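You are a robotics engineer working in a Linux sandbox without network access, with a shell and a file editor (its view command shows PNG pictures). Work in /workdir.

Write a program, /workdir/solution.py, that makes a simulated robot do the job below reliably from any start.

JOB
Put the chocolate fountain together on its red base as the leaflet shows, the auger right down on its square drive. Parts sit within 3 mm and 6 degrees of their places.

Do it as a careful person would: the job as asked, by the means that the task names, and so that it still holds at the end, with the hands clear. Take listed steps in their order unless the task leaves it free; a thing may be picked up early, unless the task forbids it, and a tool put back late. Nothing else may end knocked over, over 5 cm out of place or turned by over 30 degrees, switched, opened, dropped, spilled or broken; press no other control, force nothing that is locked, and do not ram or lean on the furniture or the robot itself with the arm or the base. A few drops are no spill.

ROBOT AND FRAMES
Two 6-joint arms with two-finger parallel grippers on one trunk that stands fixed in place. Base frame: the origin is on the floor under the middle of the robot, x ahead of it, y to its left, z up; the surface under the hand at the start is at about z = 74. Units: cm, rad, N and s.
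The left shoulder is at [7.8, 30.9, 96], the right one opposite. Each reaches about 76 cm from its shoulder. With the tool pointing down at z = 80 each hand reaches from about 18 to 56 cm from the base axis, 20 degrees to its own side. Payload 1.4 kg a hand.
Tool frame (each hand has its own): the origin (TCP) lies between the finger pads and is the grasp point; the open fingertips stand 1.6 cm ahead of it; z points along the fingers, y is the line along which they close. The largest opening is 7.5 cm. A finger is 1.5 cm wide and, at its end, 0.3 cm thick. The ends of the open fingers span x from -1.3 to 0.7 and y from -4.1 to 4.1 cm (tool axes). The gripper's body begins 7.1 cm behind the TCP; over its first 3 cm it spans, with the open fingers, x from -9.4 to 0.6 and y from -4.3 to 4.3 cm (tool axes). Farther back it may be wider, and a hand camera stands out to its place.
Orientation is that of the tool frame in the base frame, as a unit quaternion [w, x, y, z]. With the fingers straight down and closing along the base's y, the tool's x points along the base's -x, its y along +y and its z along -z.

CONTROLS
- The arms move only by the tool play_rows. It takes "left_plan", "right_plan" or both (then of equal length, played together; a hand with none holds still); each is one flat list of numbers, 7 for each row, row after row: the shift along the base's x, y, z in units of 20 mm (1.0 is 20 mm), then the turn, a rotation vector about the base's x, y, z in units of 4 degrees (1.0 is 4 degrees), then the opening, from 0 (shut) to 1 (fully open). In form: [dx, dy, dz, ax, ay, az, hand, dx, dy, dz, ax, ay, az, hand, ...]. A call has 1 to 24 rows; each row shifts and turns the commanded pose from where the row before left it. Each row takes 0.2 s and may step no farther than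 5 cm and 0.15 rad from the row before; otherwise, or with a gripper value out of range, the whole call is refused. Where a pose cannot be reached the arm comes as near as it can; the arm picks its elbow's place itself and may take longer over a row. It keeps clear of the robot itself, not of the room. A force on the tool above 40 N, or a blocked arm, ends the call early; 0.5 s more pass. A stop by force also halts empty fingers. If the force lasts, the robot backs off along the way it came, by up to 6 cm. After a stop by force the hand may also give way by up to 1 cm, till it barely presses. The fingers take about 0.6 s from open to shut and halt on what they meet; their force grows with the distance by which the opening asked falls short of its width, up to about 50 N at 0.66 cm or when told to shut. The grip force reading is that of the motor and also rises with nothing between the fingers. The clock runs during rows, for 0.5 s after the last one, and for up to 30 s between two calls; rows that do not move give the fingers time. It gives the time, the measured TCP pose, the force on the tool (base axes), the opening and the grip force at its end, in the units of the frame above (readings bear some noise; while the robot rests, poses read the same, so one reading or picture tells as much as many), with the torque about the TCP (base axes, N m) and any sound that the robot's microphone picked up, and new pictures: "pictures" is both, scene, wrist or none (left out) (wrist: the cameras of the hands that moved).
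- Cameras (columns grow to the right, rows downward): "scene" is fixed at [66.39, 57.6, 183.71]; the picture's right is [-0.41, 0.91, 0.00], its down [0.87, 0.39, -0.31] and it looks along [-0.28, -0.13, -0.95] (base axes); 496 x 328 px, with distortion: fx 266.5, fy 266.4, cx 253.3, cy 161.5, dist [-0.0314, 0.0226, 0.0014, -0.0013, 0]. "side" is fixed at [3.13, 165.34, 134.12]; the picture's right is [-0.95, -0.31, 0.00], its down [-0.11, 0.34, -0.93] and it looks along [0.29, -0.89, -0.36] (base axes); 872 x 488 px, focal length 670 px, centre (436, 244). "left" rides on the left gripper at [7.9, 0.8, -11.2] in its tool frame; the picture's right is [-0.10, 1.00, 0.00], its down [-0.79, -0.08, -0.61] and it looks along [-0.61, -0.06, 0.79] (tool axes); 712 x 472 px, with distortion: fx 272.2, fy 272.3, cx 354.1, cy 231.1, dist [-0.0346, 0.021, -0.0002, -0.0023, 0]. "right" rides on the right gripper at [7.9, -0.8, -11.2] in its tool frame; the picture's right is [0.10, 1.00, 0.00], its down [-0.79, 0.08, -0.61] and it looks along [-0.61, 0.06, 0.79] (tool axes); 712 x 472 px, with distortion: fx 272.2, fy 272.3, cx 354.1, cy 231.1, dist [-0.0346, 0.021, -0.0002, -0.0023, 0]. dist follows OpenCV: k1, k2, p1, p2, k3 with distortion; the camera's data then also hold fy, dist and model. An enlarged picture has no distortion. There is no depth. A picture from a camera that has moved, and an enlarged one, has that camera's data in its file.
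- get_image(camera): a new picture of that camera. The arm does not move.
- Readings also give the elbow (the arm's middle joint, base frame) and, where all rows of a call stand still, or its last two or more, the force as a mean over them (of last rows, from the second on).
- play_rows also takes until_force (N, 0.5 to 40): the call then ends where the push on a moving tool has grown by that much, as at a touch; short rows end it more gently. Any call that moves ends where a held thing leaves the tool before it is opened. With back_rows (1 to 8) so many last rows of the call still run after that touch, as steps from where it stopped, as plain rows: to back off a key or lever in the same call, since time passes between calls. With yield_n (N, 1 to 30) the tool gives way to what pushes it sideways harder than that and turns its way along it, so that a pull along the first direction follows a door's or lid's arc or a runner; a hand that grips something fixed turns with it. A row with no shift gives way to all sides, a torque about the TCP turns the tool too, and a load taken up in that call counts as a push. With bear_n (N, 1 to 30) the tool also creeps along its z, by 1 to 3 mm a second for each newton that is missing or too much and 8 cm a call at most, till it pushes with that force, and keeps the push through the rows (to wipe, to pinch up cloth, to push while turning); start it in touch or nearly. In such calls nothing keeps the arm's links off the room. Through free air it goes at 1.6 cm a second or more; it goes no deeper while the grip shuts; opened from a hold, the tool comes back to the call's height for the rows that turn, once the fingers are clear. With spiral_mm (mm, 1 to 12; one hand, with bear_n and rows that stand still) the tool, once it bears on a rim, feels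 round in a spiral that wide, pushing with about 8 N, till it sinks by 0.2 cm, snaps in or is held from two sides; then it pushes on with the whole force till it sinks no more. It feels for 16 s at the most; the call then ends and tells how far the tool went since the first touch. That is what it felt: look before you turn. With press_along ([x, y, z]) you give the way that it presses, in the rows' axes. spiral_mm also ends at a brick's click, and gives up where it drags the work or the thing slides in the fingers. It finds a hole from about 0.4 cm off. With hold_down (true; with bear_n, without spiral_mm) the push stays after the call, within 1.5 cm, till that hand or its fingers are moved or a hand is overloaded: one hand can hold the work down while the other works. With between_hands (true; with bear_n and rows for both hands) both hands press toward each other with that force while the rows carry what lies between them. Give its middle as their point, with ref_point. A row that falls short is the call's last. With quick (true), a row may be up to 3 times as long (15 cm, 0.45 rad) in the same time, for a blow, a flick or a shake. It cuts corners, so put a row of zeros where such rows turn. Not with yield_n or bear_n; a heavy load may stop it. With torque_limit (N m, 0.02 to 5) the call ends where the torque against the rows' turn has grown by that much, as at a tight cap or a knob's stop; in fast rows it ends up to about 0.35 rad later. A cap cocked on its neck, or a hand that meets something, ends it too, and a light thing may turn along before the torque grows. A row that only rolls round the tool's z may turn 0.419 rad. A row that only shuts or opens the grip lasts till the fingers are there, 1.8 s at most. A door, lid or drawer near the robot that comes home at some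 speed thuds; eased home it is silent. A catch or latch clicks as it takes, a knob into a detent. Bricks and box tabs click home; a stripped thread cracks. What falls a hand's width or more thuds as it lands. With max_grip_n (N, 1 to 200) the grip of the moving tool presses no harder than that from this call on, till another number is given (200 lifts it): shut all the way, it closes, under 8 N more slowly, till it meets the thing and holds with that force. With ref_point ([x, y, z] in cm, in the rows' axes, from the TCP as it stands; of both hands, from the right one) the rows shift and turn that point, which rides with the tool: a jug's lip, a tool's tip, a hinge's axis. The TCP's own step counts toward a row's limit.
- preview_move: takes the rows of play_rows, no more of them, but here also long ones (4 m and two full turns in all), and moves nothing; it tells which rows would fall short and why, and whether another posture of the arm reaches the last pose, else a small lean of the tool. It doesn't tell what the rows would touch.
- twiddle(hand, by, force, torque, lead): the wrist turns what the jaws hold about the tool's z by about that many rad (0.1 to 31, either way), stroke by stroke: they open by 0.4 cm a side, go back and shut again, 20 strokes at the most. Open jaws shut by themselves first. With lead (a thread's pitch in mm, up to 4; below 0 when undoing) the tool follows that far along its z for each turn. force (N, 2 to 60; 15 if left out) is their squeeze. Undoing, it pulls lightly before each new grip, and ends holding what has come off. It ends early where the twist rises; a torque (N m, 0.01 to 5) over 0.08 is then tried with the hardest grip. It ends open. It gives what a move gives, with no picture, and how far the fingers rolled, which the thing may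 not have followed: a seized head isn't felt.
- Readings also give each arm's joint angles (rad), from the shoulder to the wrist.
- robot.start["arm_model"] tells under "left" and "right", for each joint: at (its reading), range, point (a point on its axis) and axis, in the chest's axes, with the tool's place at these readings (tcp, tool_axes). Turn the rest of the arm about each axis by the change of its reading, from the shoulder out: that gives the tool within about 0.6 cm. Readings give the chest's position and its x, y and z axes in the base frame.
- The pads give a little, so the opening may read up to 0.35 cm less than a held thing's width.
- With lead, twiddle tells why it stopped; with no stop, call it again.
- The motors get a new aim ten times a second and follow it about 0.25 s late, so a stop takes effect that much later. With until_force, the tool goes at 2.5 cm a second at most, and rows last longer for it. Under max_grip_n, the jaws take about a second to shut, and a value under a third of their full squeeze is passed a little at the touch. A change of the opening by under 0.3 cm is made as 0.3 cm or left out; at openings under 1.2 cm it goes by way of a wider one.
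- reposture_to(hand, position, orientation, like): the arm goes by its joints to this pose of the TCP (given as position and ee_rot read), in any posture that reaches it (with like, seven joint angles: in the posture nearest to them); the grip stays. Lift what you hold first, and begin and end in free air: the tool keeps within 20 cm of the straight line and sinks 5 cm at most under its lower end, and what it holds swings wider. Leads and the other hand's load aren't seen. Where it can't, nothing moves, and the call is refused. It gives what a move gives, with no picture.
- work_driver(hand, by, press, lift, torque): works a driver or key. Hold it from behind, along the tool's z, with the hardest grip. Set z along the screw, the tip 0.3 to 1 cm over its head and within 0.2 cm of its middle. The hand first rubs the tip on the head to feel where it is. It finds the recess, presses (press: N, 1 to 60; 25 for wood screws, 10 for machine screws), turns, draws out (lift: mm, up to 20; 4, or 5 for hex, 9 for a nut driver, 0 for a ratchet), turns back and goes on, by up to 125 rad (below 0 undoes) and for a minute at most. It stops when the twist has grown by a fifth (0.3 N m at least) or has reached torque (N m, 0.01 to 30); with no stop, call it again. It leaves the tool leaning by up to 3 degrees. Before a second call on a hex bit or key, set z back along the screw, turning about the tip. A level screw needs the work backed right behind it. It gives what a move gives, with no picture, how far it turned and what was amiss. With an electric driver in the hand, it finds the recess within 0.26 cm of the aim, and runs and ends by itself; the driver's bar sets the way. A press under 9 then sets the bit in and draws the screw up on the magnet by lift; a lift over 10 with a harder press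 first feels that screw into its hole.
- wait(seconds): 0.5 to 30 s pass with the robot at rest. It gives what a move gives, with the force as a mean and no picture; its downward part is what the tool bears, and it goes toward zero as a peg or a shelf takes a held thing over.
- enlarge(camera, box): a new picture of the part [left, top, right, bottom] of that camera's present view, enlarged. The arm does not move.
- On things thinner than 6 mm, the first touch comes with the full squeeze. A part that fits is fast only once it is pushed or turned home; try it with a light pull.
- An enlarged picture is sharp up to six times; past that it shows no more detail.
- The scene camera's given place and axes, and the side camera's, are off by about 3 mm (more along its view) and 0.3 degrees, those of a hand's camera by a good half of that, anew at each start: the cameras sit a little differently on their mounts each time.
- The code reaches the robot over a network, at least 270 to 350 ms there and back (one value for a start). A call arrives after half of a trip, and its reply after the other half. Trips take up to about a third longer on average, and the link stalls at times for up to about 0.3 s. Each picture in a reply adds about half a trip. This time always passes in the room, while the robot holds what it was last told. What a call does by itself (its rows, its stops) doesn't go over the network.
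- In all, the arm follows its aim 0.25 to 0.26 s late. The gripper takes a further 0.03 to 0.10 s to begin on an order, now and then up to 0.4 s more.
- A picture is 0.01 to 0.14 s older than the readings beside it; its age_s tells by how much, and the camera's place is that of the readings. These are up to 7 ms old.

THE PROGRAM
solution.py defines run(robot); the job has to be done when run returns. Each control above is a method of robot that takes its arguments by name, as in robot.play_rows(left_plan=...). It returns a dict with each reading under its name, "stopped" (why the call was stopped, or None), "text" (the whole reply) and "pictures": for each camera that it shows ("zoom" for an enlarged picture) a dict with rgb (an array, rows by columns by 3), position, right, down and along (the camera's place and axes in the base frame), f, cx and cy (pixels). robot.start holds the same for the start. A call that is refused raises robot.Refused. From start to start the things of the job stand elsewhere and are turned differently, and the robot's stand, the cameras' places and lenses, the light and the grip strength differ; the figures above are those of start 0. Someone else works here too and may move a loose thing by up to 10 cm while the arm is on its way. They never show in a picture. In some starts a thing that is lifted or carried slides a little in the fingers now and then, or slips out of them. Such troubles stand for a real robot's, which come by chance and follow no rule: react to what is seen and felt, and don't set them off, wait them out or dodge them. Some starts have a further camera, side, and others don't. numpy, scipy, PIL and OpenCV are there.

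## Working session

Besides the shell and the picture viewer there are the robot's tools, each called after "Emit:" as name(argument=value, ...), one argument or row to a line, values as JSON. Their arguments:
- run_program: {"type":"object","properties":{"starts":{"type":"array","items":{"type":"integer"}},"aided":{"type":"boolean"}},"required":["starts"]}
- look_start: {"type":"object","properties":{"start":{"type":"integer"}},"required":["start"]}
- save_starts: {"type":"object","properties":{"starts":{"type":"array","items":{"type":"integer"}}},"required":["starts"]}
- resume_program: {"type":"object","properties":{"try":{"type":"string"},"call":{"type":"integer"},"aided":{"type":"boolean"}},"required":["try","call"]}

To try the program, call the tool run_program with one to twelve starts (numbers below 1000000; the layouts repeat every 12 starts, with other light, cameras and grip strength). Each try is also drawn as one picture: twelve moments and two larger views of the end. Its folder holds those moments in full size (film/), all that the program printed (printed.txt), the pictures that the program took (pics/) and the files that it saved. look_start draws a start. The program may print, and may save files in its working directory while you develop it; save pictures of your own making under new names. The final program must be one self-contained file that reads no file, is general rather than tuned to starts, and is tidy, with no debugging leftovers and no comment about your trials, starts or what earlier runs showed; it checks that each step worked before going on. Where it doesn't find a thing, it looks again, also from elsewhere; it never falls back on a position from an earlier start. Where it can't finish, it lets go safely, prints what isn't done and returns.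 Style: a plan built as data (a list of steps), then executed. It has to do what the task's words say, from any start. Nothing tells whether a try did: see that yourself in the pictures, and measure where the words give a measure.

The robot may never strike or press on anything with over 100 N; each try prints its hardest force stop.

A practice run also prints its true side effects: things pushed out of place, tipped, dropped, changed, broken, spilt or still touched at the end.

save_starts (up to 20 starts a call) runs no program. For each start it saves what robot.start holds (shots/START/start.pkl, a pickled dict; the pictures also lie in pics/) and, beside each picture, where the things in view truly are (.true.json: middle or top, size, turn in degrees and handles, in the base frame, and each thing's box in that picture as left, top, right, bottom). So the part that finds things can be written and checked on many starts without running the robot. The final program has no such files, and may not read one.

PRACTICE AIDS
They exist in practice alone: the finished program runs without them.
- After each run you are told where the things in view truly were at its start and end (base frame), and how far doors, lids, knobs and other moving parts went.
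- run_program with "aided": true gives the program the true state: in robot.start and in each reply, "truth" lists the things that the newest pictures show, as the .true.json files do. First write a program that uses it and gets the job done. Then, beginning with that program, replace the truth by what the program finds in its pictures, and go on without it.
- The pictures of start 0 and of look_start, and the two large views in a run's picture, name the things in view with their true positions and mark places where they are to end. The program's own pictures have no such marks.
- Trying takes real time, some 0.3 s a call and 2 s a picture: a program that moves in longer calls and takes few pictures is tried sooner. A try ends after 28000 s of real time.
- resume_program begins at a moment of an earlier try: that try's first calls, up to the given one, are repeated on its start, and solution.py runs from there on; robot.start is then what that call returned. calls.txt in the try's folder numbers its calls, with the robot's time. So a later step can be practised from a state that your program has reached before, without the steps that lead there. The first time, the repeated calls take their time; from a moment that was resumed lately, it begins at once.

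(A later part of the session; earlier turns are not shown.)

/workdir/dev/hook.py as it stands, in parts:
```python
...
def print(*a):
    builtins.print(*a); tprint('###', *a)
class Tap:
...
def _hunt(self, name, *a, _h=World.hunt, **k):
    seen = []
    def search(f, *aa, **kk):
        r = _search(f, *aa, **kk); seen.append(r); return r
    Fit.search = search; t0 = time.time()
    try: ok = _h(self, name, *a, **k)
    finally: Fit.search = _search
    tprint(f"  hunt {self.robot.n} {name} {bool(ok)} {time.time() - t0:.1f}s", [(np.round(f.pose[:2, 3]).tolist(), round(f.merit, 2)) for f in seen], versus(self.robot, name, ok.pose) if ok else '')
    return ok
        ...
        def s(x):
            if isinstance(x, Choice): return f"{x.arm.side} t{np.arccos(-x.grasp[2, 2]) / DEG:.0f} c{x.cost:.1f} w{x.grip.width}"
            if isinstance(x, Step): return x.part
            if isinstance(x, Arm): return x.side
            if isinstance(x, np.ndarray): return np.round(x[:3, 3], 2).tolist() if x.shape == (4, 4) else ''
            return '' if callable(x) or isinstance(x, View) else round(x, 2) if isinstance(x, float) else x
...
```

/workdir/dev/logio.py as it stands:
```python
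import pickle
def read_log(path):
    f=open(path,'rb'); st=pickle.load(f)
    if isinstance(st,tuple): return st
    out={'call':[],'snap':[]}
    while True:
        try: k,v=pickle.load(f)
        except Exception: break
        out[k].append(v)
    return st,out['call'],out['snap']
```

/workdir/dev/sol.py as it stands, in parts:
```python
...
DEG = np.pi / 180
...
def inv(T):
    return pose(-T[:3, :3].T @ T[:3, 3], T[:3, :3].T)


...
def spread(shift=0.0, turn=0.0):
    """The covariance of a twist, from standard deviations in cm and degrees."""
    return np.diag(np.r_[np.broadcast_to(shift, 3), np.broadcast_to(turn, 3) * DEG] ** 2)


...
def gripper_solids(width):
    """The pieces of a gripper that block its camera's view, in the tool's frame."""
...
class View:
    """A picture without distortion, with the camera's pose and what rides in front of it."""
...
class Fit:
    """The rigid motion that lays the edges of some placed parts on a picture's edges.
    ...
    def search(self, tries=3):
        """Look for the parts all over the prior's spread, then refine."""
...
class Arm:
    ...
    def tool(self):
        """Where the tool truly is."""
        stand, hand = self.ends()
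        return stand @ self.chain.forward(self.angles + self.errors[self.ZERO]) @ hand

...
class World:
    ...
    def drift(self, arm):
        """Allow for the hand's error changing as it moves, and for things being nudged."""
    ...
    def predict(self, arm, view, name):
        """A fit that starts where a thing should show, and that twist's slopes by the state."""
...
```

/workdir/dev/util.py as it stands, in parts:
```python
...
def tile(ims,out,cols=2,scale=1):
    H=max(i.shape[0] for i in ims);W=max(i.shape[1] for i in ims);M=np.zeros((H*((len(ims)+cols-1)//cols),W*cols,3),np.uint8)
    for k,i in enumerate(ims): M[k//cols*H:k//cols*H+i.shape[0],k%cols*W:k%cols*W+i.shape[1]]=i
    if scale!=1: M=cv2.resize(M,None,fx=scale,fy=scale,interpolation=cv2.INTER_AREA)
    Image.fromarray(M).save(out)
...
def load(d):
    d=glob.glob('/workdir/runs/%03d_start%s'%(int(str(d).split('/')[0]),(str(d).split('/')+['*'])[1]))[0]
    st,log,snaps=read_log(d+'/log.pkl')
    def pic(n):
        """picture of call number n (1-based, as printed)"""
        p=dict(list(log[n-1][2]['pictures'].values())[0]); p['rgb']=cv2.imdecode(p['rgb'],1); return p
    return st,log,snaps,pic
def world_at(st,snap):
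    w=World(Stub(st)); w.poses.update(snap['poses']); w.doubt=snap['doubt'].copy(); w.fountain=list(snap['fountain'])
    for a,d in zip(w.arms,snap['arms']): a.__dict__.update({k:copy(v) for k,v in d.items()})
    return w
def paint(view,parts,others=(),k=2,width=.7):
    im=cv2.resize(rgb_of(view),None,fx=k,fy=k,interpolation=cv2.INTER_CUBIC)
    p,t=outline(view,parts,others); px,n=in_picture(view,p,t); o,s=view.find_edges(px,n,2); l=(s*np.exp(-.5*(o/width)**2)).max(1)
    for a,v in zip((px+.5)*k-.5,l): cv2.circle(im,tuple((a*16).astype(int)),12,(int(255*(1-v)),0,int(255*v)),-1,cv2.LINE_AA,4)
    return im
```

View /workdir/runs/017_start8/film.png

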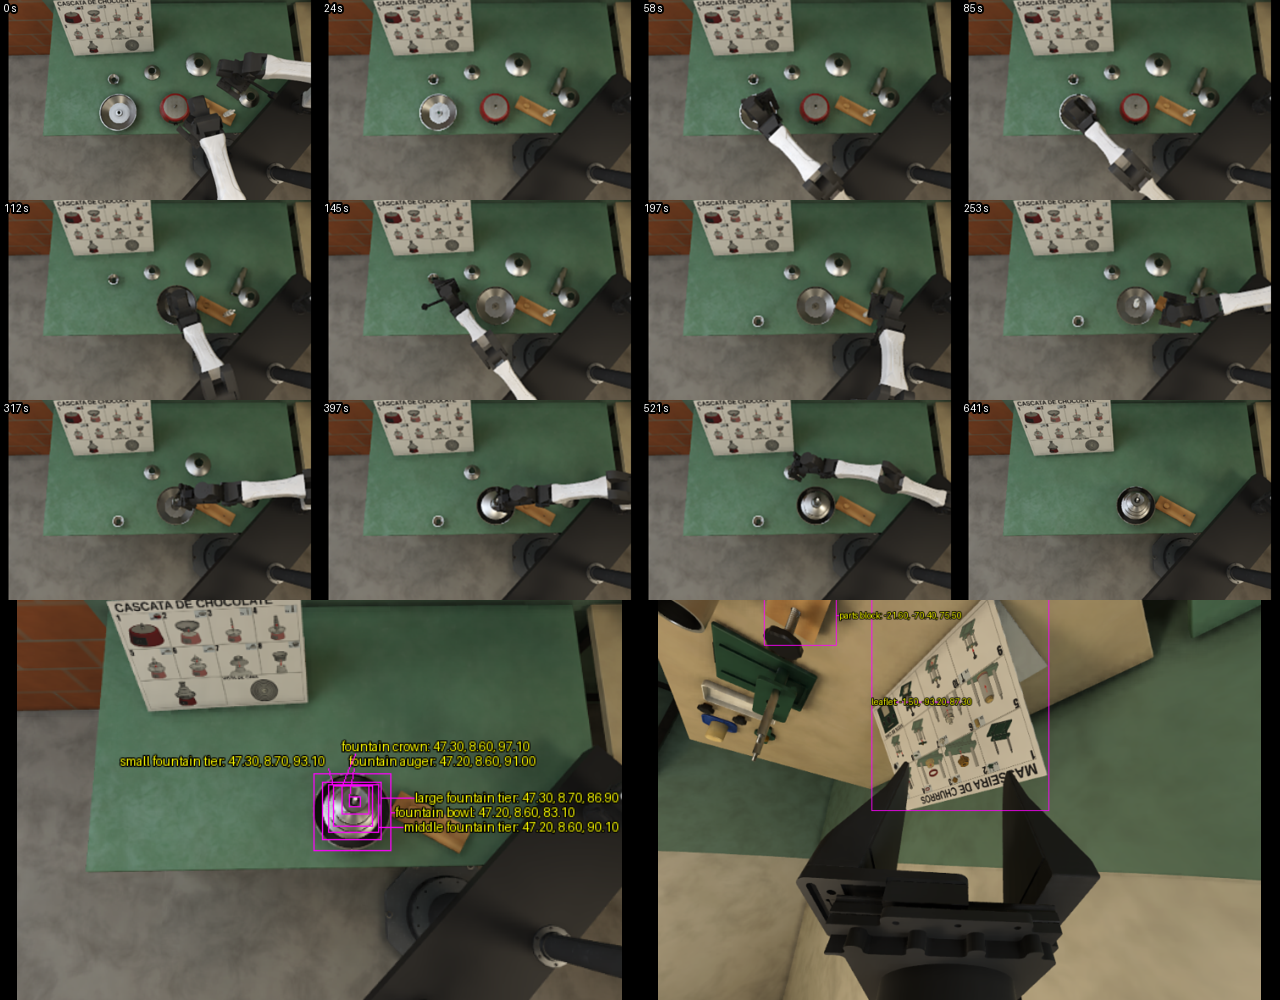

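Emit:
run_program(
  starts=[24,25,26,27,28,29,30,31,33,34,35,128],
  aided=true,
)

```text
start 24: the program ran to its end; ended at 516 s after 314 calls; force stops 0; side effects: none; picture: runs/018_start24/film.png
truly, at the start (base frame, cm): fountain base middle [38.0, 51.8, 79.1], turned -83.0 degrees; fountain bowl middle [35.5, 72.9, 76.1], turned -176.0 degrees; fountain auger middle [27.3, 23.1, 83.2], turned -87.0 degrees; fountain tower middle [22.7, 52.8, 81.7], turned -172.0 degrees; large fountain tier middle [40.7, 34.6, 75.6], turned -90.0 degrees; middle fountain tier middle [48.8, 14.4, 75.6], turned -132.0 degrees; small fountain tier middle [58.2, 49.8, 75.6], turned -110.0 degrees; fountain crown middle [52.1, 83.7, 75.3], turned -61.0 degrees; star die middle [39.5, -50.0, 77.1], turned -90.0 degrees; parts block middle [39.5, -55.0, 75.5], turned -90.0 degrees; press piston middle [28.5, -55.0, 75.5], turned -90.0 degrees; peg board middle [27.0, 28.1, 75.1], turned -87.0 degrees; press barrel middle [28.5, -66.0, 79.0], turned -90.0 degrees; leaflet middle [69.9, -57.0, 87.3], turned -90.0 degrees
truly, at the end (base frame, cm): fountain base middle [38.0, 51.8, 79.1], turned -83.0 degrees; fountain bowl middle [38.5, 51.9, 83.1], turned 159.0 degrees; fountain auger middle [38.5, 51.9, 91.0], turned 6.0 degrees; fountain tower middle [38.5, 51.9, 89.1], turned 123.0 degrees; large fountain tier middle [38.6, 51.9, 86.9], turned -115.0 degrees; middle fountain tier middle [38.5, 52.0, 90.1], turned -81.0 degrees; small fountain tier middle [38.6, 52.0, 93.1], turned -124.0 degrees; fountain crown middle [38.5, 52.0, 97.1], turned -34.0 degrees; press barrel middle [28.5, -66.0, 79.0], turned -90.0 degrees
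real 944s calls 314 cpu 63 {'play_rows': 657, 'get_image': 156, 'enlarge': 29}

start 25: the program ran to its end; ended at 550 s after 340 calls; force stops 0; side effects: none; picture: runs/018_start25/film.png
truly, at the start (base frame, cm): fountain base middle [39.4, 45.4, 79.1], turned -92.0 degrees; fountain bowl middle [30.4, 72.4, 76.1], turned -60.0 degrees; fountain auger middle [29.4, 15.2, 83.2], turned -85.0 degrees; fountain tower middle [26.4, 44.2, 81.7], turned -3.0 degrees; large fountain tier middle [47.8, 27.0, 75.6], turned -76.0 degrees; middle fountain tier middle [43.0, 4.1, 75.6], turned 27.0 degrees; small fountain tier middle [52.0, 60.5, 75.6], turned -82.0 degrees; fountain crown middle [54.1, 41.2, 75.3], turned 168.0 degrees; peg board middle [28.9, 20.1, 75.1], turned -85.0 degrees
truly, at the end (base frame, cm): fountain base middle [39.4, 45.4, 79.1], turned -92.0 degrees; fountain bowl middle [39.8, 45.4, 83.1], turned -91.0 degrees; fountain auger middle [39.8, 45.4, 91.0], turned -2.0 degrees; fountain tower middle [39.9, 45.4, 89.1], turned -37.0 degrees; large fountain tier middle [39.9, 45.5, 86.9], turned -31.0 degrees; middle fountain tier middle [39.9, 45.5, 90.1], turned 82.0 degrees; small fountain tier middle [39.9, 45.4, 93.1], turned -70.0 degrees; fountain crown middle [39.9, 45.4, 97.1], turned 93.0 degrees; press barrel middle [28.5, -71.0, 79.0], turned -90.0 degrees; press piston middle [28.5, -60.0, 75.5], turned -90.0 degrees; barrel seal middle [28.5, -49.0, 74.2], turned -90.0 degrees
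   STOPPED 37 stopped in row 4 (left hand): the held thing left the tool; the comman
bowl: the bowl is not where it was
real 990s calls 340 cpu 72 {'play_rows': 667, 'get_image': 164, 'enlarge': 36}

start 26: the program ran to its end; ended at 645 s after 365 calls; force stops 0; side effects: none; picture: runs/018_start26/film.png
truly, at the start (base frame, cm): fountain base middle [48.0, 9.7, 79.1], turned -132.0 degrees; fountain bowl middle [64.5, 26.2, 76.1], turned 38.0 degrees; fountain auger middle [22.9, -8.3, 83.2], turned -146.0 degrees; fountain tower middle [29.9, -6.7, 82.7], turned -142.0 degrees; large fountain tier middle [55.5, -18.7, 75.6], turned 54.0 degrees; middle fountain tier middle [36.3, -24.3, 75.6], turned -126.0 degrees; small fountain tier middle [64.1, -6.4, 75.6], turned -42.0 degrees; fountain crown middle [76.1, 10.3, 75.3], turned 43.0 degrees; peg board middle [27.0, -5.4, 75.1], turned -146.0 degrees
truly, at the end (base frame, cm): fountain base middle [48.0, 9.7, 79.1], turned -132.0 degrees; fountain bowl middle [48.4, 9.4, 83.1], turned 13.0 degrees; fountain auger middle [48.3, 9.5, 91.0], turned -129.0 degrees; fountain tower middle [48.4, 9.4, 89.1], turned -108.0 degrees; large fountain tier middle [48.5, 9.4, 86.9], turned 109.0 degrees; middle fountain tier middle [48.4, 9.4, 90.1], turned -91.0 degrees; small fountain tier middle [48.4, 9.4, 93.1], turned -33.0 degrees; fountain crown middle [48.4, 9.5, 97.1], turned 52.0 degrees; star die middle [-18.0, -66.8, 77.1], turned -135.0 degrees; leaflet middle [-1.5, -93.2, 87.3], turned -135.0 degrees; barrel seal middle [-21.6, -54.8, 74.2], turned -135.0 degrees; parts block middle [-21.6, -70.4, 75.5], turned -135.0 degrees
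real 1155s calls 365 cpu 72 {'play_rows': 843, 'get_image': 175, 'enlarge': 31}

start 27: the program ran to its end; ended at 594 s after 349 calls; force stops 0; side effects: none; picture: runs/018_start27/film.png
truly, at the start (base frame, cm): fountain base middle [51.5, 6.5, 79.1], turned -137.0 degrees; fountain bowl middle [66.6, 25.4, 76.1], turned -53.0 degrees; fountain auger middle [25.8, -5.8, 83.2], turned -138.0 degrees; fountain tower middle [43.3, 17.0, 81.7], turned -29.0 degrees; large fountain tier middle [41.3, -15.1, 75.6], turned -130.0 degrees; middle fountain tier middle [34.6, -35.8, 75.6], turned -20.0 degrees; small fountain tier middle [66.3, -7.0, 75.6], turned 131.0 degrees; fountain crown middle [72.9, 3.8, 75.3], turned 77.0 degrees; peg board middle [29.5, -2.5, 75.1], turned -138.0 degrees
truly, at the end (base frame, cm): fountain base middle [51.5, 6.5, 79.1], turned -137.0 degrees; fountain bowl middle [51.8, 6.2, 83.1], turned -74.0 degrees; fountain auger middle [51.8, 6.2, 91.0], turned -141.0 degrees; fountain tower middle [51.8, 6.2, 89.1], turned -40.0 degrees; large fountain tier middle [51.9, 6.2, 86.9], turned -110.0 degrees; middle fountain tier middle [51.9, 6.2, 90.1], turned 60.0 degrees; small fountain tier middle [51.9, 6.2, 93.1], turned 151.0 degrees; fountain crown middle [51.9, 6.2, 97.1], turned 56.0 degrees; star die middle [-18.0, -66.8, 77.1], turned -135.0 degrees; leaflet middle [-1.5, -93.2, 87.3], turned -135.0 degrees; parts block middle [-21.6, -70.4, 75.5], turned -135.0 degrees
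bowl: the tower has been moved
real 1035s calls 349 cpu 70 {'play_rows': 734, 'get_image': 160, 'enlarge': 35}

start 28: the program ran to its end; ended at 489 s after 290 calls; force stops 0; side effects: none; picture: runs/018_start28/film.png
truly, at the start (base frame, cm): fountain base middle [37.8, 45.4, 79.1], turned -86.0 degrees; fountain bowl middle [32.5, 70.1, 76.1], turned -86.0 degrees; fountain auger middle [29.2, 16.7, 83.2], turned -90.0 degrees; fountain tower middle [30.1, 22.1, 82.7], turned -106.0 degrees; large fountain tier middle [42.0, 28.0, 75.6], turned -91.0 degrees; middle fountain tier middle [56.9, 10.4, 75.6], turned 120.0 degrees; small fountain tier middle [57.9, 55.4, 75.6], turned -106.0 degrees; fountain crown middle [58.5, 71.1, 75.3], turned 85.0 degrees; peg board middle [29.2, 21.7, 75.1], turned -90.0 degrees
truly, at the end (base frame, cm): fountain base middle [37.8, 45.4, 79.1], turned -86.0 degrees; fountain bowl middle [38.2, 45.5, 83.1], turned -116.0 degrees; fountain auger middle [38.3, 45.5, 91.0], turned 2.0 degrees; fountain tower middle [38.3, 45.5, 89.1], turned -31.0 degrees; large fountain tier middle [38.3, 45.6, 86.9], turned -136.0 degrees; middle fountain tier middle [38.3, 45.6, 90.1], turned 167.0 degrees; small fountain tier middle [38.3, 45.5, 93.1], turned -66.0 degrees; fountain crown middle [38.3, 45.5, 97.1], turned 70.0 degrees; press barrel middle [28.5, -71.0, 79.0], turned -90.0 degrees; press piston middle [28.5, -60.0, 75.5], turned -90.0 degrees; barrel seal middle [28.5, -49.0, 74.2], turned -90.0 degrees
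real 919s calls 290 cpu 58 {'play_rows': 651, 'get_image': 143, 'enlarge': 28}

start 29: the program ran to its end; ended at 681 s after 365 calls; force stops 0; side effects: none; picture: runs/018_start29/film.png
truly, at the start (base frame, cm): fountain base middle [51.1, 6.6, 79.1], turned -137.0 degrees; fountain bowl middle [64.0, 25.0, 76.1], turned -135.0 degrees; fountain auger middle [25.0, -8.8, 83.2], turned -144.0 degrees; fountain tower middle [37.3, 11.7, 81.7], turned -160.0 degrees; large fountain tier middle [49.6, -18.9, 75.6], turned -144.0 degrees; middle fountain tier middle [30.4, -26.8, 75.6], turned -23.0 degrees; small fountain tier middle [71.6, 8.7, 75.6], turned 52.0 degrees; fountain crown middle [59.9, -4.0, 75.3], turned -38.0 degrees; peg board middle [29.0, -5.9, 75.1], turned -144.0 degrees
truly, at the end (base frame, cm): fountain base middle [51.1, 6.6, 79.1], turned -137.0 degrees; fountain bowl middle [51.4, 6.2, 83.1], turned -175.0 degrees; fountain auger middle [51.4, 6.3, 91.0], turned -138.0 degrees; fountain tower middle [51.4, 6.2, 89.1], turned -159.0 degrees; large fountain tier middle [51.4, 6.1, 86.9], turned -110.0 degrees; middle fountain tier middle [51.5, 6.2, 90.1], turned 6.0 degrees; small fountain tier middle [51.5, 6.2, 93.1], turned 51.0 degrees; fountain crown middle [51.4, 6.2, 97.1], turned 14.0 degrees; leaflet middle [-1.5, -93.2, 87.3], turned -135.0 degrees; parts block middle [-21.6, -70.4, 75.5], turned -135.0 degrees
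bowl: the crown is not where it was
real 1168s calls 365 cpu 77 {'play_rows': 851, 'get_image': 179, 'enlarge': 33}

start 30: the program ran to its end; ended at 607 s after 319 calls; force stops 0; side effects: none; picture: runs/018_start30/film.png
truly, at the start (base frame, cm): fountain base middle [51.9, 10.7, 79.1], turned 39.0 degrees; fountain bowl middle [67.6, 28.7, 76.1], turned -38.0 degrees; fountain auger middle [27.9, -6.1, 83.2], turned -137.0 degrees; fountain tower middle [35.1, 4.7, 82.7], turned 51.0 degrees; large fountain tier middle [46.0, -13.8, 75.6], turned 53.0 degrees; middle fountain tier middle [32.3, -24.1, 75.6], turned -140.0 degrees; small fountain tier middle [66.8, -5.7, 75.6], turned -74.0 degrees; fountain crown middle [77.7, 12.2, 75.3], turned 136.0 degrees; peg board middle [31.6, -2.6, 75.1], turned -137.0 degrees
truly, at the end (base frame, cm): fountain base middle [51.9, 10.7, 79.1], turned 39.0 degrees; fountain bowl middle [51.7, 11.0, 83.1], turned -58.0 degrees; fountain auger middle [51.7, 11.0, 91.0], turned -143.0 degrees; fountain tower middle [51.7, 11.1, 89.1], turned 70.0 degrees; large fountain tier middle [51.8, 11.1, 86.9], turned 83.0 degrees; middle fountain tier middle [51.8, 11.1, 90.1], turned -105.0 degrees; small fountain tier middle [51.7, 11.1, 93.1], turned -53.0 degrees; fountain crown middle [51.7, 11.0, 97.1], turned 137.0 degrees; leaflet middle [-1.5, -93.2, 87.3], turned -135.0 degrees
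real 995s calls 319 cpu 62 {'play_rows': 713, 'get_image': 166, 'enlarge': 24}

start 31: the program ran to its end; ended at 578 s after 323 calls; force stops 0; side effects: none; picture: runs/018_start31/film.png
truly, at the start (base frame, cm): fountain base middle [50.8, 9.1, 79.1], turned -153.0 degrees; fountain bowl middle [65.5, 29.1, 76.1], turned 169.0 degrees; fountain auger middle [25.7, -5.8, 83.2], turned -132.0 degrees; fountain tower middle [36.5, -10.5, 81.7], turned -136.0 degrees; large fountain tier middle [46.0, -18.9, 75.6], turned -39.0 degrees; middle fountain tier middle [31.0, -32.0, 75.6], turned -162.0 degrees; small fountain tier middle [69.0, -0.3, 75.6], turned -9.0 degrees; fountain crown middle [79.7, 19.5, 75.3], turned 136.0 degrees; peg board middle [29.1, -2.1, 75.1], turned -132.0 degrees
truly, at the end (base frame, cm): fountain base middle [50.8, 9.1, 79.1], turned -153.0 degrees; fountain bowl middle [51.1, 8.7, 83.1], turned 144.0 degrees; fountain auger middle [51.0, 8.7, 91.0], turned -63.0 degrees; fountain tower middle [51.1, 8.7, 89.1], turned -108.0 degrees; large fountain tier middle [51.1, 8.6, 86.9], turned -14.0 degrees; middle fountain tier middle [51.1, 8.6, 90.1], turned -113.0 degrees; small fountain tier middle [51.1, 8.6, 93.1], turned 2.0 degrees; fountain crown middle [51.1, 8.6, 97.1], turned 71.0 degrees; star die middle [-18.0, -66.8, 77.1], turned -135.0 degrees; leaflet middle [-1.5, -93.2, 87.3], turned -135.0 degrees; parts block middle [-21.6, -70.4, 75.5], turned -135.0 degrees
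real 1034s calls 323 cpu 64 {'play_rows': 746, 'get_image': 155, 'enlarge': 30}

start 33: the program ran to its end; ended at 475 s after 286 calls; force stops 0; side effects: none; picture: runs/018_start33/film.png
truly, at the start (base frame, cm): fountain base middle [40.2, 46.8, 79.1], turned -85.0 degrees; fountain bowl middle [38.3, 78.7, 76.1], turned -77.0 degrees; fountain auger middle [33.2, 16.6, 83.2], turned -91.0 degrees; fountain tower middle [31.0, 23.3, 82.7], turned -71.0 degrees; large fountain tier middle [52.9, 27.9, 75.6], turned -117.0 degrees; middle fountain tier middle [53.1, 9.6, 75.6], turned -76.0 degrees; small fountain tier middle [58.9, 50.2, 75.6], turned -63.0 degrees; fountain crown middle [58.2, 78.1, 75.3], turned 77.0 degrees; peg board middle [33.3, 21.6, 75.1], turned -91.0 degrees
truly, at the end (base frame, cm): fountain base middle [40.2, 46.8, 79.1], turned -85.0 degrees; fountain bowl middle [40.7, 46.9, 83.1], turned -107.0 degrees; fountain auger middle [40.7, 46.9, 91.0], turned -85.0 degrees; fountain tower middle [40.7, 46.9, 89.1], turned 4.0 degrees; large fountain tier middle [40.8, 46.9, 86.9], turned -121.0 degrees; middle fountain tier middle [40.8, 47.0, 90.1], turned -27.0 degrees; small fountain tier middle [40.7, 46.9, 93.1], turned -94.0 degrees; fountain crown middle [40.7, 46.9, 97.1], turned 68.0 degrees
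real 858s calls 286 cpu 62 {'play_rows': 592, 'get_image': 137, 'enlarge': 31}

start 34: the program ran to its end; ended at 651 s after 359 calls; force stops 0; side effects: none; picture: runs/018_start34/film.png
truly, at the start (base frame, cm): fountain base middle [51.1, 6.9, 79.1], turned -136.0 degrees; fountain bowl middle [63.6, 27.8, 76.1], turned -84.0 degrees; fountain auger middle [26.9, -7.4, 83.2], turned -160.0 degrees; fountain tower middle [41.0, 17.0, 81.7], turned 178.0 degrees; large fountain tier middle [48.6, -17.8, 75.6], turned 52.0 degrees; middle fountain tier middle [36.9, -30.7, 75.6], turned 127.0 degrees; small fountain tier middle [63.9, -3.8, 75.6], turned 174.0 degrees; fountain crown middle [73.0, 8.0, 75.3], turned -134.0 degrees; peg board middle [31.6, -5.7, 75.1], turned -160.0 degrees
truly, at the end (base frame, cm): fountain base middle [51.1, 6.9, 79.1], turned -136.0 degrees; fountain bowl middle [51.4, 6.6, 83.1], turned -109.0 degrees; fountain auger middle [51.4, 6.6, 91.0], turned -142.0 degrees; fountain tower middle [51.5, 6.6, 89.1], turned 167.0 degrees; large fountain tier middle [51.5, 6.6, 86.9], turned 72.0 degrees; middle fountain tier middle [51.5, 6.5, 90.1], turned 163.0 degrees; small fountain tier middle [51.5, 6.6, 93.1], turned 164.0 degrees; fountain crown middle [51.4, 6.5, 97.1], turned 161.0 degrees; leaflet middle [-1.5, -93.2, 87.3], turned -135.0 degrees; barrel seal middle [-21.6, -54.8, 74.2], turned -135.0 degrees; parts block middle [-21.6, -70.4, 75.5], turned -135.0 degrees
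real 1090s calls 359 cpu 67 {'play_rows': 797, 'get_image': 163, 'enlarge': 31}

start 35: the program ran to its end; ended at 629 s after 345 calls; force stops 0; side effects: none; picture: runs/018_start35/film.png
truly, at the start (base frame, cm): fountain base middle [53.6, 8.4, 79.1], turned 137.0 degrees; fountain bowl middle [69.0, 24.9, 76.1], turned -146.0 degrees; fountain auger middle [24.4, -9.0, 83.2], turned -134.0 degrees; fountain tower middle [34.1, 10.3, 81.7], turned -176.0 degrees; large fountain tier middle [51.6, -16.4, 75.6], turned -138.0 degrees; middle fountain tier middle [40.1, -26.7, 75.6], turned -126.0 degrees; small fountain tier middle [64.3, -7.7, 75.6], turned -155.0 degrees; fountain crown middle [71.4, 0.7, 75.3], turned -75.0 degrees; peg board middle [27.9, -5.4, 75.1], turned -134.0 degrees
truly, at the end (base frame, cm): fountain base middle [53.6, 8.4, 79.1], turned 137.0 degrees; fountain bowl middle [53.4, 8.1, 83.1], turned -166.0 degrees; fountain auger middle [53.4, 8.1, 91.0], turned -133.0 degrees; fountain tower middle [53.5, 8.1, 89.1], turned -171.0 degrees; large fountain tier middle [53.5, 8.1, 86.9], turned -138.0 degrees; middle fountain tier middle [53.5, 8.1, 90.1], turned -86.0 degrees; small fountain tier middle [53.4, 8.2, 93.1], turned -135.0 degrees; fountain crown middle [53.5, 8.2, 97.1], turned 36.0 degrees; star die middle [-18.0, -66.8, 77.1], turned -135.0 degrees; leaflet middle [-1.5, -93.2, 87.3], turned -135.0 degrees; barrel seal middle [-21.6, -54.8, 74.2], turned -135.0 degrees; parts block middle [-21.6, -70.4, 75.5], turned -135.0 degrees
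real 1129s calls 345 cpu 69 {'play_rows': 825, 'get_image': 171, 'enlarge': 30}

start 128: the program ran to its end; ended at 415 s after 192 calls; force stops 0; side effects: none; picture: runs/018_start128/film.png
truly, at the start (base frame, cm): fountain base middle [46.9, 8.8, 79.1], turned -134.0 degrees; fountain bowl middle [65.7, 29.3, 76.1], turned 164.0 degrees; fountain auger middle [27.2, -6.2, 83.2], turned -164.0 degrees; fountain tower middle [33.1, -24.3, 76.2], turned 177.0 degrees; large fountain tier middle [54.5, -17.1, 75.6], turned 119.0 degrees; middle fountain tier middle [24.2, -22.1, 75.6], turned 136.0 degrees; small fountain tier middle [68.8, 2.8, 75.6], turned -6.0 degrees; fountain crown middle [79.8, 19.3, 75.3], turned -39.0 degrees; peg board middle [32.0, -4.9, 75.1], turned -164.0 degrees
truly, at the end (base frame, cm): fountain base middle [46.9, 8.8, 79.1], turned -134.0 degrees; fountain bowl middle [47.3, 8.5, 83.1], turned 147.0 degrees; fountain auger middle [47.3, 8.5, 91.0], turned -135.0 degrees; fountain tower middle [33.1, -24.3, 76.2], turned 177.0 degrees; large fountain tier middle [54.5, -17.1, 75.6], turned 119.0 degrees; middle fountain tier middle [24.2, -22.1, 75.6], turned 136.0 degrees; small fountain tier middle [68.8, 2.8, 75.6], turned -6.0 degrees; fountain crown middle [59.4, 29.6, 75.3], turned -71.0 degrees; star die middle [-18.0, -66.8, 77.1], turned -135.0 degrees; parts block middle [-21.6, -70.4, 75.5], turned -135.0 degrees; leaflet middle [-1.5, -93.2, 87.3], turned -135.0 degrees
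bowl: the crown is out of reach for that grasp
bowl: the bowl is not where it was
   STOPPED 72 stopped in row 5 (left hand): the held thing left the tool; the comman
bowl: the bowl is not where it was
   STOPPED 130 stopped in row 6 (left hand): the held thing left the tool; the comman
auger: the crown is not where it was
tower: no hand can take the tower to its place
tower: no hand can take the tower to its place
tower: no hand can take the tower to its place
tower: no hand can take the tower to its place
tower: no hand can take the tower to its place
tower: no hand can take the tower to its place
tower: no hand can take the tower to its place
tower: no hand can take the tower to its place
tower: no hand can take the tower to its place
tower: no hand can take the tower to its place
tower: no hand can take the tower to its place
tower: no hand can take the tower to its place
Not fitted: tower, large, middle, small, crown (too many setbacks)
real 662s calls 192 cpu 90 {'play_rows': 372, 'get_image': 82, 'enlarge': 68}
```

```bash
cd /workdir && sed -i 's/np.round(f.pose\[:2, 3\]).tolist(), round(f.merit, 2))/*np.round(f.pose[:2, 3]).astype(int).tolist(), round(float(f.merit), 2))/' dev/hook.py && cat > dev/tr.sh <<'EOF'
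#!/bin/bash
# tr.sh RUN FROM TO [width]: trace lines between two call numbers
f=$(ls -d /workdir/runs/$(printf %03d ${1%/*})_start${1#*/})/trace.txt
awk -v a=$2 -v b=$3 '{ if ($2 ~ /^[0-9]+$/) n=$2; if (n>=a && n<=b) print }' $f | grep -v "^ *carry" | sed 's/np.float64//g' | cut -c1-${4:-190}
EOF
chmod +x dev/tr.sh; dev/tr.sh 18/128 0 200 230 | grep -v "   held" | head -90
```

```text
park 0 t=0 left 95
park 2 t=9 right 95
  hunt 6 base True 2.4s [([47.0, 9.0], (0.9))] err[-0.1, 0.56, -0.01] tilt 0.1/0
  hunt 7 bowl True 4.4s [([66.0, 30.0], (0.73))] err[-0.19, 0.49, -0.07] tilt 0.1/0
  hunt 8 large True 2.3s [([54.0, -17.0], (0.89))] err[-0.15, 0.59, -0.01] tilt 0.1/0
  hunt 9 middle True 3.4s [([24.0, -21.0], (0.81))] err[-0.17, 0.65, -0.01] tilt 0.1/0
  hunt 10 small True 2.7s [([69.0, 3.0], (0.92))] err[-0.17, 0.54, -0.01] tilt 0.1/0
  hunt 11 board True 3.2s [([32.0, -4.0], (0.95))] err[-0.16, 0.66, 0.05] tilt 0.0/0 yaw 179
  hunt 17 auger True 28.7s [([27.0, -6.0], (0.68)), ([27.0, -6.0], (0.62)), ([27.0, -6.0], (0.58)), ([25.0, -9.0], (0.37)), ([26.0, -9.0], (0.35)), ([23.0, -11.0], (0.22))] err[-0.14, 0.64, -0.01] tilt 0.0/0 yaw -15
  hunt 23 tower False 39.3s [([78.0, 22.0], (0.24)), ([84.0, 1.0], (0.29)), ([39.0, 1.0], (0.18)), ([27.0, -6.0], (0.35)), ([42.0, -2.0], (0.26)), ([26.0, -3.0], (0.28))] 
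  hunt 24 crown True 2.7s [([80.0, 20.0], (0.87))] err[-0.22, 0.52, 0.04] tilt 0.0/0
park 24 t=18 left 135
park 25 t=54 right 135
  hunt 32 tower True 36.0s [([85.0, 1.0], (0.39)), ([39.0, 0.0], (0.25)), ([32.0, 15.0], (0.27)), ([27.0, -5.0], (0.38)), ([31.0, -16.0], (0.83))] err[-0.07, 0.72, 0.12] tilt 94.8/94
take 32 t=57 crown left t55 c12.9 w0.65
  look 36 l w7.51 [63.0, 26.4, 92.7] corr [-0.52, 0.68, 1.03] 3.73deg bowl:0.85/296 small:0.77/159 crown:0.62/130 large:0.90/24
  look 38 l w7.51 [63.0, 16.7, 91.2] corr [-0.16, -0.16, -0.29] 0.31deg bowl:0.78/440 small:0.74/172 crown:0.66/134
  look 42 l w2.14 [72.3, 20.1, 79.6] corr [-0.44, 0.23, -0.02] 0.27deg bowl:0.72/537 crown:0.73/210
### bowl: the crown is out of reach for that grasp
take 44 t=104 bowl left t38 c1.7 w3.3
  look 48 l w5.54 [63.2, 29.7, 80.5] corr [-0.24, -0.26, -0.44] 0.63deg bowl:0.70/507 small:0.78/114 crown:0.00/0
  look 50 l w5.54 [65.2, 29.8, 78.8] corr [0.01, 0.01, 0.02] 0.01deg bowl:0.40/592 small:0.44/69
chase 50 t=116 bowl  True
  hunt 50 bowl False 3.3s [([64.0, 30.0], (0.23)), ([63.0, 22.0], (0.22)), ([65.0, 39.0], (0.21))] 
### bowl: the bowl is not where it was
park 52 t=122 left 95
park 54 t=132 right 95
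  hunt 59 bowl True 5.6s [([65.0, 30.0], (0.72)), ([66.0, 29.0], (0.41)), ([69.0, 30.0], (0.17))] err[-0.13, 0.55, -0.07] tilt 0.1/0
take 59 t=135 bowl left t38 c1.7 w3.3
  look 63 l w5.54 [64.1, 29.9, 82.6] corr [0.1, 0.07, 0.19] 0.23deg bowl:0.72/508 small:0.73/167 crown:0.55/43
  look 65 l w5.54 [64.9, 29.9, 78.5] corr [-0.01, -0.0, 0.06] 0.06deg bowl:0.69/567 small:0.66/156 crown:0.70/22
  look 68 l w5.54 [65.2, 30.0, 76.3] corr [-0.04, -0.01, 0.01] 0.12deg bowl:0.71/533 small:0.71/145
  look 71 l w3.2 [64.0, 29.9, 77.1] corr [0.0, -0.01, 0.04] 0.06deg bowl:0.69/499 small:0.69/150
seat 71 t=161 left bowl
###    STOPPED 72 stopped in row 5 (left hand): the held thing left the tool; the comman
### bowl: the bowl is not where it was
park 73 t=167 left 95
park 75 t=176 right 95
  hunt 77 bowl True 2.9s [([62.0, 30.0], (0.72))] err[-0.1, 0.46, -0.07] tilt 0.1/0
take 77 t=176 bowl left t38 c1.6 w3.3
  look 81 l w5.44 [61.0, 30.1, 82.3] corr [0.02, -0.12, -0.01] 0.07deg bowl:0.72/512 small:0.72/160 crown:0.62/58
  look 83 l w5.44 [61.4, 30.0, 78.3] corr [0.04, 0.09, 0.03] 0.06deg bowl:0.70/560 small:0.74/160 crown:0.72/46
  look 86 l w5.44 [61.7, 30.1, 76.3] corr [0.09, 0.08, 0.03] 0.12deg bowl:0.71/534 small:0.66/132
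  look 89 l w3.2 [60.5, 30.0, 77.0] corr [-0.01, -0.0, 0.05] 0.13deg bowl:0.69/517 small:0.75/124
seat 89 t=200 left bowl
  look 91 l w3.2 [37.2, 13.5, 89.5] corr [0.07, -0.13, -0.05] 0.36deg bowl:0.69/517 board:0.95/155 tower:0.56/57 auger:0.61/40
thread 92 t=210 left bowl  10.0 0.13
  look 93 l w3.2 [46.2, 9.7, 86.9] corr [-0.14, 0.02, -0.08] 0.16deg bowl:0.67/517 base:0.89/133 board:0.92/85 large:0.87/36
  look 99 l w3.2 [46.8, 9.1, 88.1] corr [0.04, 0.0, 0.0] 0.05deg bowl:0.68/518 base:0.83/159 board:0.95/62 large:0.75/58
  look 104 l w3.2 [46.7, 8.9, 85.6] corr [0.02, -0.04, 0.02] 0.06deg bowl:0.67/516 base:0.84/139 board:0.90/86 large:0.86/34
home 104 t=226 left bowl 
  look 108 l w3.2 [46.7, 9.0, 83.2] corr [0.02, -0.01, 0.01] 0.02deg bowl:0.70/513 board:0.87/105 base:0.81/98
inspect 111 t=239 left bowl
  look 112 l w5.47 [46.8, 9.0, 90.2] corr [-0.1, 0.03, 0.0] 0.12deg bowl:0.72/477 large:0.66/119 crown:0.66/95 board:0.94/30
take 112 t=239 crown left t60 c11.6 w0.65
  look 116 l w2.18 [73.8, 22.2, 79.9] corr [0.0, -0.03, -0.04] 0.07deg crown:0.73/231
  look 118 l w2.18 [75.8, 21.2, 78.2] corr [0.0, -0.04, 0.05] 0.05deg crown:0.76/236
  look 122 l w2.18 [76.4, 21.0, 76.8] corr [-0.24, -0.04, 0.04] 0.05deg crown:0.73/232
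  look 129 l w0.2 [76.7, 20.9, 78.8] corr [0.08, 0.02, -0.03] 0.02deg crown:0.80/213
set_down 129 t=267 left [62.0, 33.0, 74.0]
###    STOPPED 130 stopped in row 6 (left hand): the held thing left the tool; the comman
### auger: the crown is not where it was
park 131 t=272 left 95
park 133 t=283 right 95
  hunt 135 crown True 1.4s [([76.0, 22.0], (0.91))] err[-0.16, 0.49, 0.04] tilt 0.1/0
take 135 t=283 crown left t44 c9.3 w0.65
  look 139 l w2.11 [70.0, 21.1, 81.2] corr [0.03, -0.01, -0.06] 0.05deg crown:0.65/223
  look 141 l w2.11 [72.2, 21.7, 78.6] corr [0.0, 0.02, 0.03] 0.03deg crown:0.63/235
  look 145 l w2.11 [73.2, 21.8, 76.7] corr [-0.11, 0.01, -0.13] 0.06deg crown:0.61/236
  look 150 l w0.51 [73.2, 21.8, 78.5] corr [0.02, -0.01, 0.02] 0.01deg crown:0.77/205
set_down 150 t=312 left [59.0, 30.0, 74.0]
  look 152 l w0.51 [56.7, 31.3, 80.0] corr [0.03, -0.06, 0.04] 0.02deg crown:0.68/201
lower 152 t=316 left [59.0, 30.0, 74.0]
  look 158 l w2.11 [54.4, 32.6, 82.3] corr [-0.01, -0.01, 0.03] 0.05deg crown:0.64/224
  look 160 l w2.11 [44.4, 9.3, 91.0] corr [0.03, -0.0, -0.01] 0.20deg bowl:0.72/460 large:0.71/151 board:0.96/85 crown:0.66/84
read_turn 160 t=332 left  drive [47.09, 8.9, 82.69]  
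   turn drive 0.69 46.4 [-0.13  0.08  0.09  0.    0.   -0.06] 
read_twirl 161 t=332 left auger
  look 163 l w2.11 [21.8, 1.5, 92.5] corr [0.06, 0.22, -0.16] 0.40deg bowl:0.64/271 auger:0.65/233 middle:0.68/172 large:0.68/162 board:0.95/134 tower:0.43/63 base:0.73/32
read_turn 163 t=338 left  auger [26.98, -5.76, 75.01]  
   turn auger 0.61 16.7 [ 0.06 -0.   -0.02  0.   -0.    0.02] err[-0.16, 0.41, -0.0] tilt 0.2/0 yaw 1
take 164 t=338 auger left t32 c0.6 w1.04
  look 167 l w3.2 [26.2, -4.6, 95.8] corr [-0.15, -0.11, -0.04] 0.22deg bowl:0.74/258 middle:0.78/185 large:0.73/183 auger:0.69/175 board:0.91/140 tower:0.35/83
chase 167 t=345 tower  False
  hunt 167 tower True 3.9s [([31.0, -18.0], (0.29)), ([28.0, -12.0], (0.29)), ([33.0, -22.0], (0.31)), ([31.0, -16.0], (0.56)), ([32.0, -19.0], (0.35)), ([22.0, -6.0], (0.33))] err[-0.07, 0.59, 0.03] tilt 94.4/94
  look 169 l w3.2 [26.8, -5.3, 92.5] corr [0.13, 0.09, 0.03] 0.13deg auger:0.63/235 bowl:0.75/207 middle:0.77/198 large:0.73/194 board:0.94/103 tower:0.30/81
chase 169 t=352 tower  False
  hunt 169 tower True 5.5s [([31.0, -18.0], (0.34)), ([34.0, -24.0], (0.31)), ([29.0, -13.0], (0.3)), ([31.0, -16.0], (0.57)), ([31.0, -16.0], (0.51)), ([37.0, -30.0], (0.36))] err[-0.09, 0.54, 0.03] tilt 94.4/94
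  look 171 l w3.2 [26.8, -5.5, 90.3] corr [0.11, 0.06, 0.03] 0.11deg auger:0.60/280 bowl:0.72/208 middle:0.76/203 large:0.73/195 board:0.95/150 tower:0.31/81 base:0.79/26
chase 171 t=360 tower  False
```

```bash
cd /workdir && cat > dev/an40.py <<'EOF'
from util import *
def setup(run,n):
    st,log,snaps,pic=load(run)
    k=[i for i,s in enumerate(snaps) if s[0]==n-1][0]; _,side,snap=snaps[k]
    w=world_at(st,snap); w.missing=[]; a=[x for x in w.arms if x.side==side][0]
    w.drift(a); v=View(pic(n)); v.pose=a.tool@a.mount; v.riders=[(x,inv(a.mount)) for x in gripper_solids(a.width)]
    return w,a,v
if __name__=='__main__':
  ims=[]
  for run,n,name in (('18/128',48,'bowl'),('18/128',50,'bowl'),('17/8',45,'bowl'),('17/8',47,'bowl')):
    w,a,v=setup(run,n); f,sl=w.predict(a,v,name); sd=np.sqrt(np.diag(f.prior)); 
    g=f.search(); h=Fit(v,f.start,f.prior+spread(.4,1.2),f.others).search()
    print(run,n,'sd',sd[:3],sd[3:]/DEG,'|',round(g.merit,2),g.twist[:3],g.twist[3:]/DEG,'|',round(h.merit,2),h.twist[:3],h.twist[3:]/DEG, a.q)
    ims.append(paint(v,g.parts,f.others,k=1))
  tile(ims,'/tmp/a.png',2)
EOF
cd dev && python3 an40.py
```

```text
18/128 48 sd [0.2  0.2  0.19] [0.4  0.4  0.72] | 0.67 [0.48 0.34 0.48] [ 0.31 -0.61  0.5 ] | 0.69 [0.49 0.34 0.48] [ 0.31 -0.63  0.14] [0.02 1.03 1.05 0.5  1.58 0.01]
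18/128 50 sd [0.13 0.09 0.11] [0.35 0.36 0.69] | 0.34 [-0.22  0.01 -0.38] [ 0.02  1.08 -0.11] | 0.55 [-0.54  0.03 -0.36] [-0.01  0.96  0.02] [0.01 1.12 0.98 0.44 1.59 0.01]
17/8 45 sd [0.2  0.2  0.19] [0.39 0.4  0.72] | 0.68 [0.55 0.33 0.66] [ 0.22 -0.91  0.5 ] | 0.72 [0.55 0.32 0.66] [ 0.22 -0.94  0.14] [0.02 1.04 1.03 0.5  1.59 0.01]
17/8 47 sd [0.13 0.08 0.11] [0.34 0.35 0.69] | 0.39 [-0.12 -0.02 -0.43] [ 0.05  0.86 -0.1 ] | 0.52 [-0.33 -0.02 -0.42] [ 0.17  0.98 -0.02] [0.02 1.12 0.97 0.45 1.59 0.02]
```

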